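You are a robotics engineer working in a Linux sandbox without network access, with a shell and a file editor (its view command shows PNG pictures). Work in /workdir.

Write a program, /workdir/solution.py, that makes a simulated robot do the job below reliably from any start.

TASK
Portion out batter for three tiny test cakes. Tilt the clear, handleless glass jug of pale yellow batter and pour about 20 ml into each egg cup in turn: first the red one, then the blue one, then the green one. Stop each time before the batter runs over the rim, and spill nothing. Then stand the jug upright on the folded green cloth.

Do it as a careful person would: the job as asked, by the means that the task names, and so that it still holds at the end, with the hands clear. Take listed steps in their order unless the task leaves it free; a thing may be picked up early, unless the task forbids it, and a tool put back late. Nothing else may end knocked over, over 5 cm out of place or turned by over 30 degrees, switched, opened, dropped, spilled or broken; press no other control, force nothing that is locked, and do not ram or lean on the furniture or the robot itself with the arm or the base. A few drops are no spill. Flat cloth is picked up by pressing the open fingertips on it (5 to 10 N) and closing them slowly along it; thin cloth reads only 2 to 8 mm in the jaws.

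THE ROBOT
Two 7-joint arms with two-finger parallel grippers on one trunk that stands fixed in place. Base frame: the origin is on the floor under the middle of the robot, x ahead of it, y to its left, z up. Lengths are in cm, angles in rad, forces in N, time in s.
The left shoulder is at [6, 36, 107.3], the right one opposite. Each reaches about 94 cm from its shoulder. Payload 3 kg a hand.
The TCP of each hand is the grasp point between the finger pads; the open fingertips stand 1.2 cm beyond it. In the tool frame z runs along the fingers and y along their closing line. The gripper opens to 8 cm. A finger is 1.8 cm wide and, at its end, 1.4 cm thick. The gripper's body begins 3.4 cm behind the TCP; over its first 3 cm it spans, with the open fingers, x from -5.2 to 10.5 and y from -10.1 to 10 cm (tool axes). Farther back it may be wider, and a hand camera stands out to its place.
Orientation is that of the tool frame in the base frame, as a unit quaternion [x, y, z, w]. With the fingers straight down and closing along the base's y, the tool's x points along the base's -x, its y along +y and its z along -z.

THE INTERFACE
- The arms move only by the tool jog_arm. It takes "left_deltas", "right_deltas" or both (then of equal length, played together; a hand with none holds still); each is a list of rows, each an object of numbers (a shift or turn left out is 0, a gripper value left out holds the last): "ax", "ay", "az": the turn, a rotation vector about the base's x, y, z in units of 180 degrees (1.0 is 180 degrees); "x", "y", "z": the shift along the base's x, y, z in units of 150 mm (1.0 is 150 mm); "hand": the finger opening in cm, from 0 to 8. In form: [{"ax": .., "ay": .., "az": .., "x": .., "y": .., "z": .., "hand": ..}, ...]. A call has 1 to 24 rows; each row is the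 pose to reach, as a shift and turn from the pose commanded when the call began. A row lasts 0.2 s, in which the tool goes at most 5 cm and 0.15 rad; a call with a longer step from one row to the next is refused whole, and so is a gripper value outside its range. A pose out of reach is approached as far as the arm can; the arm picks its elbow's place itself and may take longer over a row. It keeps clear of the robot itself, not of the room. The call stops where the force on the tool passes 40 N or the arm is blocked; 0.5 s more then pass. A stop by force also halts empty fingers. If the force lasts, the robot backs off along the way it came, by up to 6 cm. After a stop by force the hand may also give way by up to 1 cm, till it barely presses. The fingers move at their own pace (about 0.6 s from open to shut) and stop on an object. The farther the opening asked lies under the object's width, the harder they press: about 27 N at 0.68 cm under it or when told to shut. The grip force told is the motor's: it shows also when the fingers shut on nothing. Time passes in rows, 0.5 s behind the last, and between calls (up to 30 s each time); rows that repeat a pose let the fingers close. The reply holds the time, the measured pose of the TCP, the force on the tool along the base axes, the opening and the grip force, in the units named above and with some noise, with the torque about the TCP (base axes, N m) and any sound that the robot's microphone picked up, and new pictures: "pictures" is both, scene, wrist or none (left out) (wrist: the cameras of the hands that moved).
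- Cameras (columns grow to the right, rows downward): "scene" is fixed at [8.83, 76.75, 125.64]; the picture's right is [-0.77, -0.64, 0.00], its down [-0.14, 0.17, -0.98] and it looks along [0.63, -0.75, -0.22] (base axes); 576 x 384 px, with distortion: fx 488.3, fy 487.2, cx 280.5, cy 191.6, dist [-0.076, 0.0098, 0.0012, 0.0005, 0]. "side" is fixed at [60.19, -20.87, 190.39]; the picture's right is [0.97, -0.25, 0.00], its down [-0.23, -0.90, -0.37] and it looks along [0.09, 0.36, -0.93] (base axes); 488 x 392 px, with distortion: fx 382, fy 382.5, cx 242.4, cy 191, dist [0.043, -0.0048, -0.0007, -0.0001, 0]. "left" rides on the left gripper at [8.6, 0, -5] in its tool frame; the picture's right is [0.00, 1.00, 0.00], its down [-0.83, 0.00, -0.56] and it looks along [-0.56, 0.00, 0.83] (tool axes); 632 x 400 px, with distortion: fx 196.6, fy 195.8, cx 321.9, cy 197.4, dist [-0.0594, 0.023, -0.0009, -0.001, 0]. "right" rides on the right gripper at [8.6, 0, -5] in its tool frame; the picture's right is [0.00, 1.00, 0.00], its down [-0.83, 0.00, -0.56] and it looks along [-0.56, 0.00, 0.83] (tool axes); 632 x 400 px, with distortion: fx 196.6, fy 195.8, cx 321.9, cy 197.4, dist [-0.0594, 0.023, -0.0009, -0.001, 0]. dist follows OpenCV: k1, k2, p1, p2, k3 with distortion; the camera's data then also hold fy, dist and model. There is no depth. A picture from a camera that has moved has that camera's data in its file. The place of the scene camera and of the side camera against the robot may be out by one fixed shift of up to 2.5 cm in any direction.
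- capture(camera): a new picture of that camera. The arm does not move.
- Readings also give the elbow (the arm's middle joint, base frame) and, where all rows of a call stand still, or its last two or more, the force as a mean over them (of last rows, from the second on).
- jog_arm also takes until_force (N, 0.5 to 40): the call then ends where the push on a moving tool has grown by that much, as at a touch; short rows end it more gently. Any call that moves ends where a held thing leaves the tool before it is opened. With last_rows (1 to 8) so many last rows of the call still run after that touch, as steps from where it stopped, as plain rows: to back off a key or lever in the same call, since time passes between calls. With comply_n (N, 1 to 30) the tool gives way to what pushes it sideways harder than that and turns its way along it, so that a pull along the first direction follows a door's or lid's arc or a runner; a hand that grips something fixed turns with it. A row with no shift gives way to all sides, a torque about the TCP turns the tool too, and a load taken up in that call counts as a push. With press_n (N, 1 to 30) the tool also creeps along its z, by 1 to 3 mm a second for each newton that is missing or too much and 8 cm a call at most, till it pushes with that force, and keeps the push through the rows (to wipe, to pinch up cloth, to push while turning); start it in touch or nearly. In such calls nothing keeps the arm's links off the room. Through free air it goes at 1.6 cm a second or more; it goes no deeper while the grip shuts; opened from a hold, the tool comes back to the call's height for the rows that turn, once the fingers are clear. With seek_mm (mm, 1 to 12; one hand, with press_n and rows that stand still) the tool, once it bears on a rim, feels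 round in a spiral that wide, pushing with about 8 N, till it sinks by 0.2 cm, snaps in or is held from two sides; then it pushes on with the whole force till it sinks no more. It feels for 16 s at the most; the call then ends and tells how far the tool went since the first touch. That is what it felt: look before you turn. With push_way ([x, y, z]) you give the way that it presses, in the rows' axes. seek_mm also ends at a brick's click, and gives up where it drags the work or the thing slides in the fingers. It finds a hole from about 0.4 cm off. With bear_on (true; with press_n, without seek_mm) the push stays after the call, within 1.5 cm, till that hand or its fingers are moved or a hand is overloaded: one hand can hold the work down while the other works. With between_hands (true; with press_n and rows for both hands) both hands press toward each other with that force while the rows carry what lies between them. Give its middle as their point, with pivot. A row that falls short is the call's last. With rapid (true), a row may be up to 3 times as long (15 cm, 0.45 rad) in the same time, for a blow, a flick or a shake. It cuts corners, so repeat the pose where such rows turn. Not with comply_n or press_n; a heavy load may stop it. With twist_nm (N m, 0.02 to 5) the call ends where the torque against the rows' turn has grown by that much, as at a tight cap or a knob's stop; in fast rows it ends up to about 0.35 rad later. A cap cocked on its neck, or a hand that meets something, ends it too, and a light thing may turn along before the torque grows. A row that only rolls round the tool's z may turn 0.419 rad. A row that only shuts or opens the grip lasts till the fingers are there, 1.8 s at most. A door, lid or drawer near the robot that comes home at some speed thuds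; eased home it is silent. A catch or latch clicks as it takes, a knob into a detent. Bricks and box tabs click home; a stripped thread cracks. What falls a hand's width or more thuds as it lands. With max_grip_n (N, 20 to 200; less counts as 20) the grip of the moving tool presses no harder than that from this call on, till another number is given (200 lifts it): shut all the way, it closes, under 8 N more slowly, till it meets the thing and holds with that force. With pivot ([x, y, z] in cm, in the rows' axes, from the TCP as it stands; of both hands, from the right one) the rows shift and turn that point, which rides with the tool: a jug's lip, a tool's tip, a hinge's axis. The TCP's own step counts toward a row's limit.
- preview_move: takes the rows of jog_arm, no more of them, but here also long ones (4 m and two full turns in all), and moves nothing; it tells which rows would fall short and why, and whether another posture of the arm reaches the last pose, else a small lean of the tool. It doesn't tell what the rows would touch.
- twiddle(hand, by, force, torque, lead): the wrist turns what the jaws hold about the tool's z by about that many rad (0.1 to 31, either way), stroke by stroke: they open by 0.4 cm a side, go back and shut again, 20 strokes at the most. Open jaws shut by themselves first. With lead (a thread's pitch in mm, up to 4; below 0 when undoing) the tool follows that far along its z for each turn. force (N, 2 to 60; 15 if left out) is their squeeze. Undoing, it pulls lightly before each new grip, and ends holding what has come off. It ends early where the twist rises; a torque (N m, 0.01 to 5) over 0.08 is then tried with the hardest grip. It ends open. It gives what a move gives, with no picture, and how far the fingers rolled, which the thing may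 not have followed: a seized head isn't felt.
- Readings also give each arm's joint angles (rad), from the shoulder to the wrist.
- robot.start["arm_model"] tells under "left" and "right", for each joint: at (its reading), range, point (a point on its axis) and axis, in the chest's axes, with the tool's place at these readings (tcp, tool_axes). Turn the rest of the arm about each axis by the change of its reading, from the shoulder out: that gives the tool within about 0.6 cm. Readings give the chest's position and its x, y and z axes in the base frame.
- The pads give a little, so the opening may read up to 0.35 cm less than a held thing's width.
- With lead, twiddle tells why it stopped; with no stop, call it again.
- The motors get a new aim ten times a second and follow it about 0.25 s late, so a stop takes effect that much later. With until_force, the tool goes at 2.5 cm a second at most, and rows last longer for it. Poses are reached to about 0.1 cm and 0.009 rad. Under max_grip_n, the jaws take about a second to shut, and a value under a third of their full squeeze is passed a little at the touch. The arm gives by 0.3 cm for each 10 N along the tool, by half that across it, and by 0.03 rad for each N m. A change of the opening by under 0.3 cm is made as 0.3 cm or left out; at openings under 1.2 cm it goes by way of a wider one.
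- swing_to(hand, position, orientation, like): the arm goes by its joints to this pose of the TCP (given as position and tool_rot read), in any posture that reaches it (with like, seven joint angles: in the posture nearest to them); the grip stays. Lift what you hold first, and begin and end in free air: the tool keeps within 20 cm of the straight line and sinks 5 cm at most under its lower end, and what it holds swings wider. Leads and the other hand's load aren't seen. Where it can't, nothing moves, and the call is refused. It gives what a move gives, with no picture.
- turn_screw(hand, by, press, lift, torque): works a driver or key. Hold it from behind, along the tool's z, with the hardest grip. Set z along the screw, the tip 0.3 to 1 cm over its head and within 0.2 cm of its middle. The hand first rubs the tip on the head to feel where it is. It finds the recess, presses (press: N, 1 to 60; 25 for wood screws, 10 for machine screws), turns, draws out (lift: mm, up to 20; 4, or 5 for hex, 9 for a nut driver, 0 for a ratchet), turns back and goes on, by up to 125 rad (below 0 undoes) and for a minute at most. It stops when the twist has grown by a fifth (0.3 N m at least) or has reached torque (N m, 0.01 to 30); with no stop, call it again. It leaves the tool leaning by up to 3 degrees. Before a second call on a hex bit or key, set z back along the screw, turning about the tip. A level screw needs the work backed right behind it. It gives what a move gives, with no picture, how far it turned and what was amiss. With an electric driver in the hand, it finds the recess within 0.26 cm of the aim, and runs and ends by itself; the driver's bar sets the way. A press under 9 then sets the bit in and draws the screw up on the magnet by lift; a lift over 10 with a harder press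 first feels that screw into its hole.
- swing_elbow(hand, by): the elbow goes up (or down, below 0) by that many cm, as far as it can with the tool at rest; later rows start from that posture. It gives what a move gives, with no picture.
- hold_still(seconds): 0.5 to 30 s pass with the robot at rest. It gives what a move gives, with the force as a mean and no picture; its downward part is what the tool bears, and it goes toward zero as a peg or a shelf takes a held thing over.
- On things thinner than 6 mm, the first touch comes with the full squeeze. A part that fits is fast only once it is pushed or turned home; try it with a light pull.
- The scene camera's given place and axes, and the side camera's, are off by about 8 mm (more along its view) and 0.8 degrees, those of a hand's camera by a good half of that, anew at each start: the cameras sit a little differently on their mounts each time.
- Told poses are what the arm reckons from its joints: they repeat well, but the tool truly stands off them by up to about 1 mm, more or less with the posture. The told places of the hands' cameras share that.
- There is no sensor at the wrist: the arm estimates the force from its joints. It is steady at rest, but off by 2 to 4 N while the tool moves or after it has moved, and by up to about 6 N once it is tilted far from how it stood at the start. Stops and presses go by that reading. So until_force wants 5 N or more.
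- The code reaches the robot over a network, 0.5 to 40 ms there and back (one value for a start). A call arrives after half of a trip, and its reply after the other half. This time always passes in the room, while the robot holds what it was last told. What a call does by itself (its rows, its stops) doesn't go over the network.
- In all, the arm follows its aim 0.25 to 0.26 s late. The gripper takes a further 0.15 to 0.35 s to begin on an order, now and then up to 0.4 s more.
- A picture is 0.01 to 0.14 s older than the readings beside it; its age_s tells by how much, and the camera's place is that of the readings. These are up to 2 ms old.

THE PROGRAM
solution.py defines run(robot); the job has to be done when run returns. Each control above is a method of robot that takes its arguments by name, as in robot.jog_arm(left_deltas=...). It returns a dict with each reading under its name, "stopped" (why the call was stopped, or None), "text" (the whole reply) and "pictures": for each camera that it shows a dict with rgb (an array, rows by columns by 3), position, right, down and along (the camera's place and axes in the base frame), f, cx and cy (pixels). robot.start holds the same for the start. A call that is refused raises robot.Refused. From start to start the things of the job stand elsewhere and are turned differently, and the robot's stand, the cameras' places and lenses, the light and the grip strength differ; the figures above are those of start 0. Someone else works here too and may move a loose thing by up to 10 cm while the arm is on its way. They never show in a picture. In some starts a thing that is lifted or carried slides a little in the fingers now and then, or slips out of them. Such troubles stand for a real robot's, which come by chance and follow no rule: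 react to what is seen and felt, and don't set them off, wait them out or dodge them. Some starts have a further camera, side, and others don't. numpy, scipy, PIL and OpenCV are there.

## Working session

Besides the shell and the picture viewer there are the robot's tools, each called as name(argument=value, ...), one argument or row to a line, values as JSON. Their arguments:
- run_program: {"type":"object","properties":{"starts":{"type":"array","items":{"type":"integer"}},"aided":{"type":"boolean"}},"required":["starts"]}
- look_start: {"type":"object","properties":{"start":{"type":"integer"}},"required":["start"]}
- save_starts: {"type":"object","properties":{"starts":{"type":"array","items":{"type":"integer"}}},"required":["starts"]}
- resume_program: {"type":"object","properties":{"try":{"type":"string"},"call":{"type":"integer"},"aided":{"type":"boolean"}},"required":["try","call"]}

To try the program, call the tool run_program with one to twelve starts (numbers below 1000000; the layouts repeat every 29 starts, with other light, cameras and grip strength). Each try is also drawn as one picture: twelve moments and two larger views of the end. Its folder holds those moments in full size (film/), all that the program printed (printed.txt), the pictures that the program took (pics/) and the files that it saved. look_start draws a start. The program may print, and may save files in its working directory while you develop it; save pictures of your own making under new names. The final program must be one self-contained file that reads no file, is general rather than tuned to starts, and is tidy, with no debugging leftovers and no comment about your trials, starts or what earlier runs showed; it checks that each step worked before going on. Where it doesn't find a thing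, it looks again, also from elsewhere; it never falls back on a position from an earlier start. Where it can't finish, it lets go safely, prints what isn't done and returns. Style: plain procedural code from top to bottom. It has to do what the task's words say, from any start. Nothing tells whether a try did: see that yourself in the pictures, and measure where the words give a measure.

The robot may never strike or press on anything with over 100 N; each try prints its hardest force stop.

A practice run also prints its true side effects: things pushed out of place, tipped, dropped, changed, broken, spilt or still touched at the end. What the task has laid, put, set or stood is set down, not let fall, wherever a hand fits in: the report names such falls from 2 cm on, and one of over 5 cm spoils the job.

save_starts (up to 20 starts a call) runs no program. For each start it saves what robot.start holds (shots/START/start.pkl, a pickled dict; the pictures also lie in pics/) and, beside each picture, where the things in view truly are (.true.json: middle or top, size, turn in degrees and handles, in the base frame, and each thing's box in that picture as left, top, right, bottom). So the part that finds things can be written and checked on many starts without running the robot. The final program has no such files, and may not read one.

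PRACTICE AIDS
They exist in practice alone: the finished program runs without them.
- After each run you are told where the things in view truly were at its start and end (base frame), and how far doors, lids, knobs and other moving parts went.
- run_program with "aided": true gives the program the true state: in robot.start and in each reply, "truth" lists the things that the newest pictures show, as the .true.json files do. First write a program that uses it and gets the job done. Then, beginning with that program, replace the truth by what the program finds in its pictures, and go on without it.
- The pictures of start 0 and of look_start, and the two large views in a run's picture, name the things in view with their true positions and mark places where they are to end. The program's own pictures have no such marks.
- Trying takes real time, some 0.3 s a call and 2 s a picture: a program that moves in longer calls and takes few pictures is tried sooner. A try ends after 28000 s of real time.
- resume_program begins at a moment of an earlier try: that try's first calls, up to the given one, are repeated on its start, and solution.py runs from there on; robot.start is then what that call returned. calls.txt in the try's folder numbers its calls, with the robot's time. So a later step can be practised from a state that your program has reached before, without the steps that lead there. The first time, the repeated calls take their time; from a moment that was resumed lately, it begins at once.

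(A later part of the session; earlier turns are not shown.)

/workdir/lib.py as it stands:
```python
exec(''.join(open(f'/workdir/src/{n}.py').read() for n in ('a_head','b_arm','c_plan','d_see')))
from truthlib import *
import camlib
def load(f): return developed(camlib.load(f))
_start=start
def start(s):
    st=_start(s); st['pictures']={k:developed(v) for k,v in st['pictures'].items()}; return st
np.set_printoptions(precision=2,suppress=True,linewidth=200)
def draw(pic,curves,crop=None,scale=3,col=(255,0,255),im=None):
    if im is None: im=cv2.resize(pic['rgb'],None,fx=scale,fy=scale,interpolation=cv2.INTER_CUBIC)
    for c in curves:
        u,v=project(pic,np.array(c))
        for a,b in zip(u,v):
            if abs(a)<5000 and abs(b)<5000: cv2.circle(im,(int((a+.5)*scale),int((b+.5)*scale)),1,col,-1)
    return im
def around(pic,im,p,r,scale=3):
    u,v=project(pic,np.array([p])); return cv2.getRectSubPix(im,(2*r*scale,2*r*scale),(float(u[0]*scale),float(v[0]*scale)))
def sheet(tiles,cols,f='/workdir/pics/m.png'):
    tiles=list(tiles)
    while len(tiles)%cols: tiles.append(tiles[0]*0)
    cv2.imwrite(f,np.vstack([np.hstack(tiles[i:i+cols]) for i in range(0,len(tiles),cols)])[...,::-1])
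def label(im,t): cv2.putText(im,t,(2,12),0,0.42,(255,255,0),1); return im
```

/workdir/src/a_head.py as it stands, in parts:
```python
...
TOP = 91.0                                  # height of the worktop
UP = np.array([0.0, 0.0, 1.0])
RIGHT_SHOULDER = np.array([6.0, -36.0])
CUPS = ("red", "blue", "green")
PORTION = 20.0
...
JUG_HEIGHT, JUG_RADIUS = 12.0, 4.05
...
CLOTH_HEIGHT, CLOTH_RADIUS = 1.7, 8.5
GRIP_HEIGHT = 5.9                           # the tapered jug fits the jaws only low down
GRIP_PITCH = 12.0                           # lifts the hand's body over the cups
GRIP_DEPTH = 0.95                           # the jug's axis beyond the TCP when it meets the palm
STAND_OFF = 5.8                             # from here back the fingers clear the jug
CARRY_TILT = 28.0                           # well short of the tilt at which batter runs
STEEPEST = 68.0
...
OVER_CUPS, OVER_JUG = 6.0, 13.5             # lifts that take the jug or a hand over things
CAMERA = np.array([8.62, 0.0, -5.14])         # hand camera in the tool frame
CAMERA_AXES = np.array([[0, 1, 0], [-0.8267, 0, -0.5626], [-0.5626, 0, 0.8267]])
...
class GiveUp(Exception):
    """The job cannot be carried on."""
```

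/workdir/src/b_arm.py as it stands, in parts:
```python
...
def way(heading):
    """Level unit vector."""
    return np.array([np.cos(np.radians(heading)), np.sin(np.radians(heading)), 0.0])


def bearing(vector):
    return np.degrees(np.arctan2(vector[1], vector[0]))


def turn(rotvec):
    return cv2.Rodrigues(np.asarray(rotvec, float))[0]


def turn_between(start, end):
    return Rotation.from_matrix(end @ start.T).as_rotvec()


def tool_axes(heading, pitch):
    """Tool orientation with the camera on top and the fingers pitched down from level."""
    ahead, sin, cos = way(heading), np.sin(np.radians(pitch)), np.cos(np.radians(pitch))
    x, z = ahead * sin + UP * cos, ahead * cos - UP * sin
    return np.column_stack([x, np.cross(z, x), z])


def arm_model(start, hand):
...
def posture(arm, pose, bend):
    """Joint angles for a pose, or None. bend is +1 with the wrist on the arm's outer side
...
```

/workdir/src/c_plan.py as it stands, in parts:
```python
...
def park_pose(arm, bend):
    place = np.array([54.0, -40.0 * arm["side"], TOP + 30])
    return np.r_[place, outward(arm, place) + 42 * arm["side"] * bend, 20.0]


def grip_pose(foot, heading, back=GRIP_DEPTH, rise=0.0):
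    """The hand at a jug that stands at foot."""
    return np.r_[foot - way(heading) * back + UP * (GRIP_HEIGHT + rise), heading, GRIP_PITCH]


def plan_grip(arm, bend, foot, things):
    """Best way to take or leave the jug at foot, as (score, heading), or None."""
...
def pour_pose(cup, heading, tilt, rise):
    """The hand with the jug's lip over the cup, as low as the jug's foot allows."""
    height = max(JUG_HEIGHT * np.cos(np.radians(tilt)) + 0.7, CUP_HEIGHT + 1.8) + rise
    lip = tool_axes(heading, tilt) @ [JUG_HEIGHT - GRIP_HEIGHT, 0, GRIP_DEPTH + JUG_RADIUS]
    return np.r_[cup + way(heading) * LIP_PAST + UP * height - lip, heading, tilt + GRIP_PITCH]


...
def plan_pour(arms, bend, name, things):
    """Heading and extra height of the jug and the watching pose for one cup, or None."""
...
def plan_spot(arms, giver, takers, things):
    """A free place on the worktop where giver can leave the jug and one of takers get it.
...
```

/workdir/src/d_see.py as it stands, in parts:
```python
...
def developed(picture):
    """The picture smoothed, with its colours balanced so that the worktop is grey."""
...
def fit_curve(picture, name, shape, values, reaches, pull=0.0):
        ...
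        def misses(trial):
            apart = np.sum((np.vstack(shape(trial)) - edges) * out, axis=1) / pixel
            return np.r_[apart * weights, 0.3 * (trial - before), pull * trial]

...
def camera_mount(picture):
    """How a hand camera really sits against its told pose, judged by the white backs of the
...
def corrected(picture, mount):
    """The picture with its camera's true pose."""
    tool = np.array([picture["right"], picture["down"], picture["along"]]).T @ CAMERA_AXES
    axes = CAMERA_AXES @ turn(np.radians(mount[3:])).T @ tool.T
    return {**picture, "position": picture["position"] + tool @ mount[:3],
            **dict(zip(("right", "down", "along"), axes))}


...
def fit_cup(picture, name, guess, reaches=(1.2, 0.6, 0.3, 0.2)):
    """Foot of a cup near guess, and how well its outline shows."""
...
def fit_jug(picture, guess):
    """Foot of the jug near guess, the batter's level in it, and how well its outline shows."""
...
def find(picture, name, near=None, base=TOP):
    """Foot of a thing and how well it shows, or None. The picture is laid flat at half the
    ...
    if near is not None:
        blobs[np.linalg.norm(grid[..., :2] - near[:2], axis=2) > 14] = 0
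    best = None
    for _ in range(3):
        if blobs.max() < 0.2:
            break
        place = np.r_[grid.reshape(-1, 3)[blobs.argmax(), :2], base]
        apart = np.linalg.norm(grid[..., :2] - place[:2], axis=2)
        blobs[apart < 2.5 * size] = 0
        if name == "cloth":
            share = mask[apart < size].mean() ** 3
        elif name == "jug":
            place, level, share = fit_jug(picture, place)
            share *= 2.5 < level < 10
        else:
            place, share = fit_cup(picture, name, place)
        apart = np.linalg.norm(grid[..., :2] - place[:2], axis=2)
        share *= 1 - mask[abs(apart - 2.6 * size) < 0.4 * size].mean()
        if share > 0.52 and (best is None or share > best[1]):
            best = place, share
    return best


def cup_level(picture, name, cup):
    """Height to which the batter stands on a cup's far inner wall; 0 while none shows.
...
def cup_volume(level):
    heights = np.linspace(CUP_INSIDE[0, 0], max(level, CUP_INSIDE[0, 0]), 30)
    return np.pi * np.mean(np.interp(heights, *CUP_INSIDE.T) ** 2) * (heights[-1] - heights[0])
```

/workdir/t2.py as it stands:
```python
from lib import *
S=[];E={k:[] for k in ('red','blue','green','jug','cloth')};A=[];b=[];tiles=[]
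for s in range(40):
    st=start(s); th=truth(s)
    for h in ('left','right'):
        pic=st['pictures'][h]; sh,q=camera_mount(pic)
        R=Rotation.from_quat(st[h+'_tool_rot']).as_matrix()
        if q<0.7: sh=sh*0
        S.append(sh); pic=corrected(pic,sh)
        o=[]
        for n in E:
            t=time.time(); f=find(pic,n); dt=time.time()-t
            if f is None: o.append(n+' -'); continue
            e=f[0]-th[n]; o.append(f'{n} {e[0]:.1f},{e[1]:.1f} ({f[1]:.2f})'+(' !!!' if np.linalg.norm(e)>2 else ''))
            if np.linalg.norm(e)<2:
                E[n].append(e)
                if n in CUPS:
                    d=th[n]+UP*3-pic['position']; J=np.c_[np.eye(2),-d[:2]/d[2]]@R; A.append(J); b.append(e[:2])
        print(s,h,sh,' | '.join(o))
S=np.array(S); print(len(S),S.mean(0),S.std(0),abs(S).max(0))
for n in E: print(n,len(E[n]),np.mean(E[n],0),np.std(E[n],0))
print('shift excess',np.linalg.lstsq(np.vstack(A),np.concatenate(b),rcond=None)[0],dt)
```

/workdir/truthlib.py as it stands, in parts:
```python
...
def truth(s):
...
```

```bash
cd /workdir && sed -i 's/+ 0.7, CUP_HEIGHT + 1.8) + rise/+ 0.7, CUP_HEIGHT + 2.0) + rise/' src/c_plan.py && cat > src/e_move.py <<'E'
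# ---------------------------------------------------------------- moving and looking
# rig holds the robot and all that is known: the last reading, the commanded poses, where
# the things are, and which hand holds the jug.

def measured_pose(reading, hand):
    axes = Rotation.from_quat(reading[hand + "_tool_rot"]).as_matrix()
    heading = bearing(axes[:, 1]) + 90
    pitch = np.degrees(np.arctan2(-axes[2, 2], axes[2, 0]))
    return np.r_[reading[hand + "_position"], (heading + 180) % 360 - 180, pitch]


def move(rig, hand, poses, stride=3.5, swing=7.0, **options):
    """Takes a hand through poses in rows of at most stride cm and swing degrees.
    Returns whether it got there; if not, it stays where it was stopped."""
    steps, last = [], rig["pose"][hand]
    for pose in poses:
        length = max(np.linalg.norm((pose - last)[:3]) / stride,
                     np.linalg.norm((pose - last)[3:]) / swing)
        steps += list(np.linspace(last, pose, int(np.ceil(length)) + 1)[1:])
        last = pose
    for first in range(0, len(steps), 24):
        origin = rig["pose"][hand]
        rows = [dict(zip(("x", "y", "z", "ax", "ay", "az"), np.r_[
            (step - origin)[:3] / 15,
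            turn_between(tool_axes(*origin[3:]), tool_axes(*step[3:])) / np.pi].tolist()))
            for step in steps[first:first + 24]]
        rig["reading"] = rig["robot"].jog_arm(**{hand + "_deltas": rows}, **options)
        rig["pose"][hand] = steps[first + len(rows) - 1]
        reached = measured_pose(rig["reading"], hand)
        if rig["reading"]["stopped"] or np.any(abs(reached - rig["pose"][hand]) > OFF_COURSE):
            rig["pose"][hand] = reached
            return False
    return True


def go(rig, hand, poses, **options):
    if not move(rig, hand, poses, **options):
        raise GiveUp(f"the {hand} arm did not get to its pose: {rig['reading']['stopped']}")


def travel(rig, hand, pose):
    """Up, across and down, over whatever stands on the worktop."""
    carrying = rig["hold"] is not None and rig["hold"][0] == hand
    clear = TOP + GRIP_HEIGHT + (OVER_CUPS + 2 if carrying else OVER_JUG)
    ends = np.array([rig["pose"][hand], pose])
    ends[:, 2] = np.maximum(ends[:, 2], clear)
    go(rig, hand, [*ends, pose], **({"stride": 2.2, "swing": 4.0} if carrying else {}))


def park(rig, hand, bend=None):
    """Takes an empty hand out of the way; there it can change to another bend."""
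    arm = rig["arms"][hand]
    if hand in rig["bend"]:
        travel(rig, hand, park_pose(arm, rig["bend"][hand]))
    if bend is not None and bend != rig["bend"].get(hand):
        pose = park_pose(arm, bend)
        rig["reading"] = rig["robot"].swing_to(
            hand=hand, position=pose[:3].tolist(), like=posture(arm, pose, bend).tolist(),
            orientation=Rotation.from_matrix(tool_axes(*pose[3:])).as_quat().tolist())
        if (np.any(abs(measured_pose(rig["reading"], hand) - pose) > OFF_COURSE)
                or rig["reading"][hand + "_joint angles"][4] * bend < 0):
            raise GiveUp(f"the {hand} arm did not swing round")
        rig["pose"][hand], rig["bend"][hand] = pose, bend


def set_jaws(rig, hand, opening):
    rig["reading"] = rig["robot"].jog_arm(**{hand + "_deltas": [{"hand": opening}] * 5})
    return rig["reading"][hand + "_width"]


def snap(rig, hand):
    """A picture from a hand's camera. Until the fingers have shown clearly in one, each
    picture also serves to find how the camera sits."""
    picture = developed(rig["robot"].capture(camera=hand)["pictures"][hand])
    if rig["mount"][hand][1] < 0.93 and hand in rig["bend"] and (
            rig["reading"][hand + "_width"] > 7.95):
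        rig["mount"][hand] = max(rig["mount"][hand], camera_mount(picture), key=lambda m: m[1])
    return corrected(picture, rig["mount"][hand][0])


def look(rig, hand, name):
    """Looks for a thing near its last place and notes where it is. Other things that have
    plainly been moved are noted too. Returns the picture, or None if the thing is not in it."""
    picture, things, seen = snap(rig, hand), rig["things"], False
    for other, last in things.items():
        if other == "jug" and rig["hold"]:
            continue
        found = find(picture, other, last, last[2])
        if found and (other == name or found[1] > 0.8 and apart(found[0], last) > 2.5):
            things[other] = found[0]
            seen |= other == name
    return picture if seen else None


def search(rig, names):
    """Finds things anywhere on the worktop, from where the empty hands stand and, failing
    that, from other viewpoints."""
    best = {}
    hands = [hand for hand in HANDS if rig["hold"] is None or rig["hold"][0] != hand]
    for shift in (None, [6, -14, 6, 0, 10], [0, -26, 8, 0, 15]):
        for hand in hands:
            if shift is not None:
                park(rig, hand, rig["bend"].get(hand, 1))
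                side = -rig["arms"][hand]["side"]
                travel(rig, hand, rig["pose"][hand] + np.multiply(shift, [1, side, 1, side, 1]))
            picture = snap(rig, hand)
            for name in names:
                found = find(picture, name)
                if found:
                    merit = found[1] - np.linalg.norm(found[0] - picture["position"]) / 150
                    best[name] = max(best.get(name, (-9, None)), (merit, found[0]),
                                     key=lambda entry: entry[0])
            if shift is not None:
                park(rig, hand)
        if len(best) == len(names):
            rig["things"].update({name: place for name, (_, place) in best.items()})
            return
    raise GiveUp("cannot find: " + ", ".join(name for name in names if name not in best))


E
cat > src/f_job.py <<'E'
# ---------------------------------------------------------------- taking and leaving the jug

def take_jug(rig, hand, bend):
    """One attempt to pick the jug up. It ends early, with the hand parked, if the jug
    turns out to stand elsewhere or does not sit properly in the jaws."""
    things = rig["things"]
    for other in HANDS:
        park(rig, other, bend if other == hand else None)
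    for _ in range(4):
        plan = plan_grip(rig["arms"][hand], bend, things["jug"], things)
        if plan is None:
            break
        heading, before = plan[1], dict(things)
        for back, rise in ((STAND_OFF + 4, OVER_JUG), (STAND_OFF, 0.0)):
            pose = grip_pose(things["jug"], heading, back, rise)
            travel(rig, hand, pose)
            picture = look(rig, hand, "jug")
            if picture is None:
                park(rig, hand)
                return search(rig, list(things))
            if any(apart(things[name], before[name]) > 1.5 for name in things):
                break
        else:
            rig["level"] = fit_jug(picture, things["jug"])[1]
            if close_in(rig, hand, heading):
                rig["hold"] = hand, bend
                return
    park(rig, hand)


def close_in(rig, hand, heading):
    """Slides the jaws round the jug until the palm nudges it, grips and lifts."""
    foot = rig["things"]["jug"]
    nudged = foot + way(heading) * NUDGE
    home, away = grip_pose(nudged, heading), grip_pose(foot, heading, STAND_OFF)
    go(rig, hand, [away], stride=1.0)
    if (move(rig, hand, [grip_pose(foot, heading, GRIP_DEPTH + 0.8)], stride=0.8)
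            and move(rig, hand, [home], stride=0.25) and in_jaws(set_jaws(rig, hand, 0))):
        go(rig, hand, [home + [0, 0, 1, 0, 0]], stride=0.5)
        if in_jaws(rig["reading"][hand + "_width"]):
            rig["things"]["jug"] = nudged
            return True
        move(rig, hand, [home], stride=0.5)
    set_jaws(rig, hand, 8)
    go(rig, hand, [away], stride=1.0)
    return False


def in_jaws(width):
    return 7.0 < width < 7.97


def leave_jug(rig, foot, heading):
    """Lowers the jug until what is under it takes its weight, lets go and backs off."""
    hand = rig["hold"][0]
    travel(rig, hand, grip_pose(foot, heading, rise=2.0))
    if move(rig, hand, [grip_pose(foot, heading, rise=-0.8)], stride=0.25, until_force=7):
        return go(rig, hand, [grip_pose(foot, heading, rise=2.0)], stride=1.0)
    set_jaws(rig, hand, 8)
    rig["hold"], rig["things"]["jug"] = None, foot
    go(rig, hand, [rig["pose"][hand] - np.r_[way(heading) * STAND_OFF, 0, 0]], stride=0.8)


def pass_jug(rig, takers):
    """One step toward having the jug in one of takers, which are (hand, bend), best first."""
    arms, things = rig["arms"], rig["things"]
    if rig["hold"] is None:
        others = [(hand, bend) for hand in HANDS for bend in (-1, 1)]
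        for hand, bend in takers + others:
            if plan_grip(arms[hand], bend, things["jug"], things):
                return take_jug(rig, hand, bend)
        raise GiveUp("neither hand can get at the jug")
    hand, bend = rig["hold"]
    spot = plan_spot(arms, rig["hold"], takers, things)
    if spot is None:
        raise GiveUp("there is no free place to change the grip")
    other = "left" if hand == "right" else "right"
    heading = plan_grip(arms[hand], bend, spot, things)[1]
    park(rig, other)
    travel(rig, hand, grip_pose(spot, heading, rise=OVER_CUPS + 2))
    before = dict(things)
    look(rig, other, None)
    if all(apart(things[name], before[name]) < 1.5 for name in things):
        leave_jug(rig, spot, heading)


# ---------------------------------------------------------------- pouring

def pour(rig, name, cup, plan):
    """Tips the jug a little further whenever the batter comes too slowly, and tips it back
    just before the cup has its portion. Returns False if the cup had to be left early."""
    def at(tilt):
        return pour_pose(cup, plan["heading"], tilt, plan["rise"])

    onset = np.degrees(np.arctan2(JUG_HEIGHT + 0.5 - rig["level"], 3.7))
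    tilt = rig["next tilt"] or onset - 4
    limit = min(tilt + 11, STEEPEST)
    go(rig, "right", [at(angle) for angle in np.linspace(CARRY_TILT, tilt - 4, 6)],
       stride=1.5, swing=2.5)
    go(rig, "right", [at(tilt)], swing=0.6)
    now, tipped, times, volumes, steady = 0.0, -9.0, [], [], True
    while tilt < limit:
        picture = snap(rig, "left")
        place, share = fit_cup(picture, name, cup, (0.3, 0.2))
        steady = share > 0.3 and apart(place, cup) < 0.6
        times.append(now)
        volumes.append(cup_volume(cup_level(picture, name, cup)))
        rate = max(volumes[-1] - np.interp(now - 1.3, times, volumes), 0) / 1.3
        if not steady or volumes[-1] + min(rate, 4) * STOP_LEAD > PORTION:
            break
        if volumes[-1] == 0 or rate < 0.7 and now - tipped > 1.9:
            tilt += 0.3
            go(rig, "right", [at(tilt)])
            now = tipped = now + 0.85
        else:
            time.sleep(0.25)
            now += 0.35
    go(rig, "right", [at(tilt - 7)], swing=3.5)
    rig["next tilt"] = tilt - 1.5
    rig["robot"].hold_still(seconds=1.5)
    go(rig, "right", [at(angle) for angle in np.linspace(tilt - 10, CARRY_TILT, 5)],
       stride=1.5, swing=3.0)
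    if tilt >= limit:
        raise GiveUp(f"no more batter arrives in the {name} cup")
    return steady


def fill_cup(rig, name):
    arms, things = rig["arms"], rig["things"]
    for _ in range(12):
        holding = rig["hold"] is not None and rig["hold"][0] == "right"
        plan = holding and plan_pour(arms, rig["hold"][1], name, things)
        if not plan:
            pass_jug(rig, pouring_holds(rig, name))
            continue
        planned = things[name]
        park(rig, "left", 1)
        travel(rig, "right", pour_pose(planned, plan["heading"], CARRY_TILT, OVER_CUPS))
        travel(rig, "left", plan["watch"])
        for _ in range(4):
            picture = look(rig, "left", name)
            if picture is None:
                park(rig, "left")
                search(rig, [name])
            if picture is None or apart(things[name], planned) > 2:
                break
            volume = cup_volume(cup_level(picture, name, things[name]))
            if volume > PORTION - 3:
                print(f"The {name} cup holds about {volume:.0f} ml.")
                return park(rig, "left")
            pour(rig, name, things[name], plan)
        park(rig, "left")
    raise GiveUp(f"the {name} cup could not be filled")


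def pouring_holds(rig, name):
    """The bends in which the right hand can serve this cup; first the one that suits the
    cups to come and the jug's place best."""
    arms, things, ranked = rig["arms"], rig["things"], []
    for bend in (-1, 1):
        plans = [plan_pour(arms, bend, cup, things) for cup in CUPS[CUPS.index(name):]]
        grip = plan_grip(arms["right"], bend, things["jug"], things) or (0,)
        if plans[0]:
            ranked.append((sum(plan["cost"] if plan else 99 for plan in plans) - 5 * grip[0], bend))
    if not ranked:
        raise GiveUp(f"the {name} cup is out of reach")
    return [("right", bend) for _, bend in sorted(ranked)]


# ---------------------------------------------------------------- the job

def stand_on_cloth(rig):
    arms, things = rig["arms"], rig["things"]
    for _ in range(12):
        cloth = things["cloth"]
        foot = cloth + UP * CLOTH_HEIGHT
        plans = {(hand, bend): plan_grip(arms[hand], bend, foot, things)
                 for hand in HANDS for bend in (-1, 1)}
        takers = sorted((hold for hold in plans if plans[hold]), key=plans.get, reverse=True)
        if not takers:
            raise GiveUp("the cloth is out of reach")
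        if rig["hold"] not in takers:
            pass_jug(rig, takers)
            continue
        hand, heading = rig["hold"][0], plans[rig["hold"]][1]
        travel(rig, hand, grip_pose(foot, heading, back=13, rise=OVER_CUPS))
        if look(rig, hand, "cloth") is None:
            search(rig, ["cloth"])
        elif apart(things["cloth"], cloth) < 2:
            foot = things["cloth"] + UP * CLOTH_HEIGHT
            leave_jug(rig, foot, heading)
            if rig["hold"] is None:
                travel(rig, hand, grip_pose(foot, heading, STAND_OFF + 4, OVER_JUG))
                if look(rig, hand, "jug") is not None and apart(things["jug"], foot) < 2:
                    return park(rig, hand)
                raise GiveUp("the jug is not seen standing on the cloth")
    raise GiveUp("the jug could not be stood on the cloth")


def let_go(rig):
    """Stands a jug that is still held back on the worktop and takes the hands away."""
    if rig["hold"]:
        hand, bend = rig["hold"]
        spot = plan_spot(rig["arms"], rig["hold"], [rig["hold"]], rig["things"])
        if spot is not None:
            leave_jug(rig, spot, plan_grip(rig["arms"][hand], bend, spot, rig["things"])[1])
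    for hand in HANDS:
        park(rig, hand)


def run(robot):
    rig = {"robot": robot, "reading": robot.start, "things": {}, "pose": {}, "bend": {},
           "arms": {hand: arm_model(robot.start, hand) for hand in HANDS},
           "mount": {hand: (np.zeros(6), 0.6) for hand in HANDS},
           "hold": None, "level": None, "next tilt": None}
    left_to_do = [f"filling the {name} cup" for name in CUPS] + ["standing the jug on the cloth"]
    try:
        search(rig, [*CUPS, "jug", "cloth"])
        park(rig, "left", 1)
        for name in CUPS:
            fill_cup(rig, name)
            left_to_do.pop(0)
        stand_on_cloth(rig)
        print("The three cups are filled and the jug stands on the cloth.")
    except (GiveUp, robot.Refused) as trouble:
        print(f"Stopped, because {trouble}. Not done: {', '.join(left_to_do)}.")
        try:
            let_go(rig)
        except (GiveUp, robot.Refused) as further:
            print(f"The hands could not be cleared, because {further}.")
E
python3 - <<'E'
s=open('src/a_head.py').read()
s=s.replace('CUPS = (','HANDS = ("left", "right")\nCUPS = (')
s=s.replace('CAMERA = ','''NUDGE = 0.45                                # the palm pushes the jug this far to seat it
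STOP_LEAD = 0.8                             # seconds for which batter still comes after a stop
OFF_COURSE = np.array([0.6, 0.6, 0.6, 2.5, 2.5])
CAMERA = ''',1)
open('src/a_head.py','w').write(s)
s=open('src/b_arm.py').read()
s=s.replace('def turn(rotvec)','''def apart(place, other):
    return np.linalg.norm(place[:2] - other[:2])


def turn(rotvec)''')
open('src/b_arm.py','w').write(s)
s=open('src/d_see.py').read()
s=s.replace("apart = ","away = ").replace("blobs[apart <","blobs[away <").replace("mask[apart <","mask[away <").replace("abs(apart - 2.6","abs(away - 2.6").replace("np.r_[apart * weights","np.r_[away * weights")
open('src/d_see.py','w').write(s)
E
cat > src/z_dev.py <<'E'


# ======== development logging only
import json, pickle, traceback
np.set_printoptions(precision=2, suppress=True, linewidth=250)
class Spy:
    def __init__(s, robot):
        s.r = robot; s.start = robot.start; s.Refused = robot.Refused; s.n = 0; s.last = robot.start; s.truth = {}; s.log = []; s.rig = None
        s.note(robot.start, 'start', {})
    def note(s, r, kind, kw):
        if 'clock' in r: s.last = r
        s.log.append(dict(n=s.n, kind=kind, reading={k: v for k, v in r.items() if k not in ('pictures', 'text', 'arm_model')},
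                          cam=kw.get('camera'), hold=s.rig and s.rig['hold'], things=s.rig and dict(s.rig['things']), pose=s.rig and dict(s.rig['pose'])))
        for t in r.get('truth', []):
            name = t['name']
            if not name.startswith(('jug', 'egg', 'folded')): continue
            key = name[:3] + (str(round(t['yaw'] / 8)) if name.startswith('egg') else '')
            c = np.array(t['centre'])
            hold = s.rig and s.rig['hold']
            if key == 'jug' and hold:
                p = measured_pose(s.last, hold[0]); ax = tool_axes(p[3], p[4] - GRIP_PITCH)
                rel = np.r_[ax.T @ (c - p[:3]), t['tilt'] - (p[4] - GRIP_PITCH)]
                if 'rel' not in s.truth or np.any(abs(rel - s.truth['rel']) > [.2, .2, .2, 1.6]):
                    print(f'  T[{s.n}] in hand', rel, 'w', s.last[hold[0] + '_width'], 'yaw-heading', (t['yaw'] - p[3]) % 36); s.truth['rel'] = rel
                s.truth.pop('jug', None)
            elif key not in s.truth or np.linalg.norm(c - s.truth[key]) > 0.25:
                print(f'  T[{s.n}] {key}', c, t['yaw'], t['tilt'], 't', s.last['clock']); s.truth[key] = c
                if key == 'jug': s.truth.pop('rel', None)
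    def __getattr__(s, kind):
        def call(**kw):
            r = getattr(s.r, kind)(**kw); s.n += 1; s.note(r, kind, kw)
            if r.get('stopped'): print(f'  [{s.n}] STOP', r['stopped'][:90], [r[h + '_wrist_force'] for h in HANDS], [r[h + '_position'] for h in HANDS])
            if 'sound' in r.get('text', '') : print(f'  [{s.n}]', [l for l in r['text'].splitlines() if 'sound' in l])
            return r
        return call
def spy_on(name, show):
    inner = globals()[name]
    def outer(*a, **k):
        if isinstance(a[0], dict) and 'robot' in a[0]: SPY.rig = a[0]
        out = inner(*a, **k)
        print(f'[{SPY.n}] t={SPY.last["clock"]}', name, show(a, out))
        return out
    globals()[name] = outer
spy_on('search', lambda a, o: {k: v[:2].round(1).tolist() for k, v in a[0]['things'].items()})
spy_on('look', lambda a, o: (a[1], a[2], o is not None, a[0]['things'].get(a[2])))
spy_on('camera_mount', lambda a, o: o)
spy_on('take_jug', lambda a, o: (a[1:], a[0]['hold'], a[0]['level'], a[0]['pose'][a[1]], a[0]['reading'][a[1] + '_width'], a[0]['reading'][a[1] + '_grip_force']))
spy_on('leave_jug', lambda a, o: (a[1:], a[0]['hold']))
spy_on('plan_pour', lambda a, o: (a[1:3], o))
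spy_on('pour', lambda a, o: (a[1], o, a[0]['next tilt']))
spy_on('cup_level', lambda a, o: f"{a[1]} {o:.2f} {cup_volume(o):.1f} ml  tilt {SPY.rig['pose']['right'][4] - GRIP_PITCH:.1f} {measured_pose(SPY.last, 'right')[4] - GRIP_PITCH:.1f}")
plain_run = run
def run(robot):
    global SPY
    SPY = Spy(robot)
    try:
        plain_run(SPY)
    except Exception:
        traceback.print_exc(); print(traceback.format_exc())
    print('end', SPY.n, SPY.last['clock'])
    pickle.dump(dict(log=SPY.log, mount=SPY.rig['mount']), open('log.pkl', 'wb'))
E
cat > build.sh <<'E'
#!/bin/bash
cd /workdir; cat src/[a-f]_*.py > solution.py
[ "$1" = dev ] && cat src/z_dev.py >> solution.py
python3 -c "import ast;ast.parse(open('solution.py').read())"; wc -l solution.py
E
chmod +x build.sh; ./build.sh dev; python3 -m pyflakes solution.py 2>&1 | head; python3 t2.py | grep -E '!!!|^[0-9]+ \[|^[a-z]' | cut -c1-220; python3 -c "
from lib import *
exec(open('src/e_move.py').read())
for h,p in ((30,12),(-100,80),(150,20)): print(measured_pose({'l_tool_rot':Rotation.from_matrix(tool_axes(h,p)).as_quat(),'l_position':[0,0,0]},'l'))"
```

```text
926 solution.py
python3.13: No module named pyflakes
4 left [-0.27 -0.3   1.17  0.7  -0.16  0.14] red 0.1,-0.2 (1.00) | blue 0.2,-1.0 (0.79) | green -0.1,-0.8 (0.69) | jug 26.3,34.6 (0.61) !!! | cloth 0.1,-0.3 (1.00)
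7 right [-0.06  0.13 -1.42 -0.71  3.23  0.  ] red -1.8,-0.5 (0.94) | blue -2.3,-0.4 (1.00) !!! | green -1.4,-0.0 (0.83) | jug -1.6,-0.5 (0.97) | cloth -2.0,-2.6 (1.00) !!!
16 right [-0.11  0.38 -0.68  0.06 -0.41  0.15] red 0.1,-0.0 (1.00) | blue 0.1,-0.3 (1.00) | green 0.0,-0.1 (1.00) | jug 0.2,-0.1 (0.96) | cloth 1.2,-2.4 (0.88) !!!
25 left [-0.79  0.48  0.27 -0.09  0.11  0.63] red -0.6,-0.1 (0.98) | blue -0.6,-0.2 (0.73) | green -2.2,2.3 (0.55) !!! | jug -0.4,-0.1 (1.00) | cloth -0.5,-0.5 (1.00)
29 left [ 0.28  0.14 -0.7  -0.2  -0.63  0.08] red -0.0,-0.2 (0.95) | blue 0.3,-0.1 (0.76) | green -0.1,-0.0 (0.83) | jug 25.7,24.7 (0.62) !!! | cloth -0.2,-0.9 (1.00)
31 right [ 0.47 -0.14  0.12  0.34 -0.14  0.14] red -0.0,0.1 (1.00) | blue -0.3,0.0 (1.00) | green -0.5,0.1 (1.00) | jug 0.0,-0.1 (0.96) | cloth 1.8,-2.4 (0.67) !!!
35 right [ 0.  0. -0. -0.  0.  0.] red -0.3,-1.2 (1.00) | blue -1.1,-1.2 (1.00) | green -0.4,-0.7 (1.00) | jug -0.2,-1.9 (0.97) | cloth -1.2,-4.2 (1.00) !!!
38 left [-0.31  0.31 -0.37  0.29  0.53  0.69] red -0.2,-0.2 (1.00) | blue -0.4,-0.4 (0.90) | green -0.2,-0.4 (0.86) | jug 33.6,24.5 (0.72) !!! | cloth -0.1,-0.4 (1.00)
80 [-0.03  0.06  0.04  0.05 -0.16  0.18] [0.41 0.24 0.45 0.31 0.49 0.36] [0.92 0.59 1.42 0.85 3.23 1.23]
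red 80 [-0.14 -0.2   0.  ] [0.3  0.29 0.  ]
blue 79 [-0.05 -0.3   0.  ] [0.35 0.39 0.  ]
green 70 [-0.13 -0.22  0.  ] [0.28 0.34 0.  ]
jug 75 [-0.08 -0.17  0.  ] [0.32 0.34 0.  ]
cloth 70 [-0.08 -0.31  0.  ] [0.45 0.54 0.  ]
shift excess [ 0.24 -0.16 -0.19] 0.004244804382324219
[ 0.  0.  0. 30. 12.]
[   0.    0.    0. -100.   80.]
[  0.   0.   0. 150.  20.]
```

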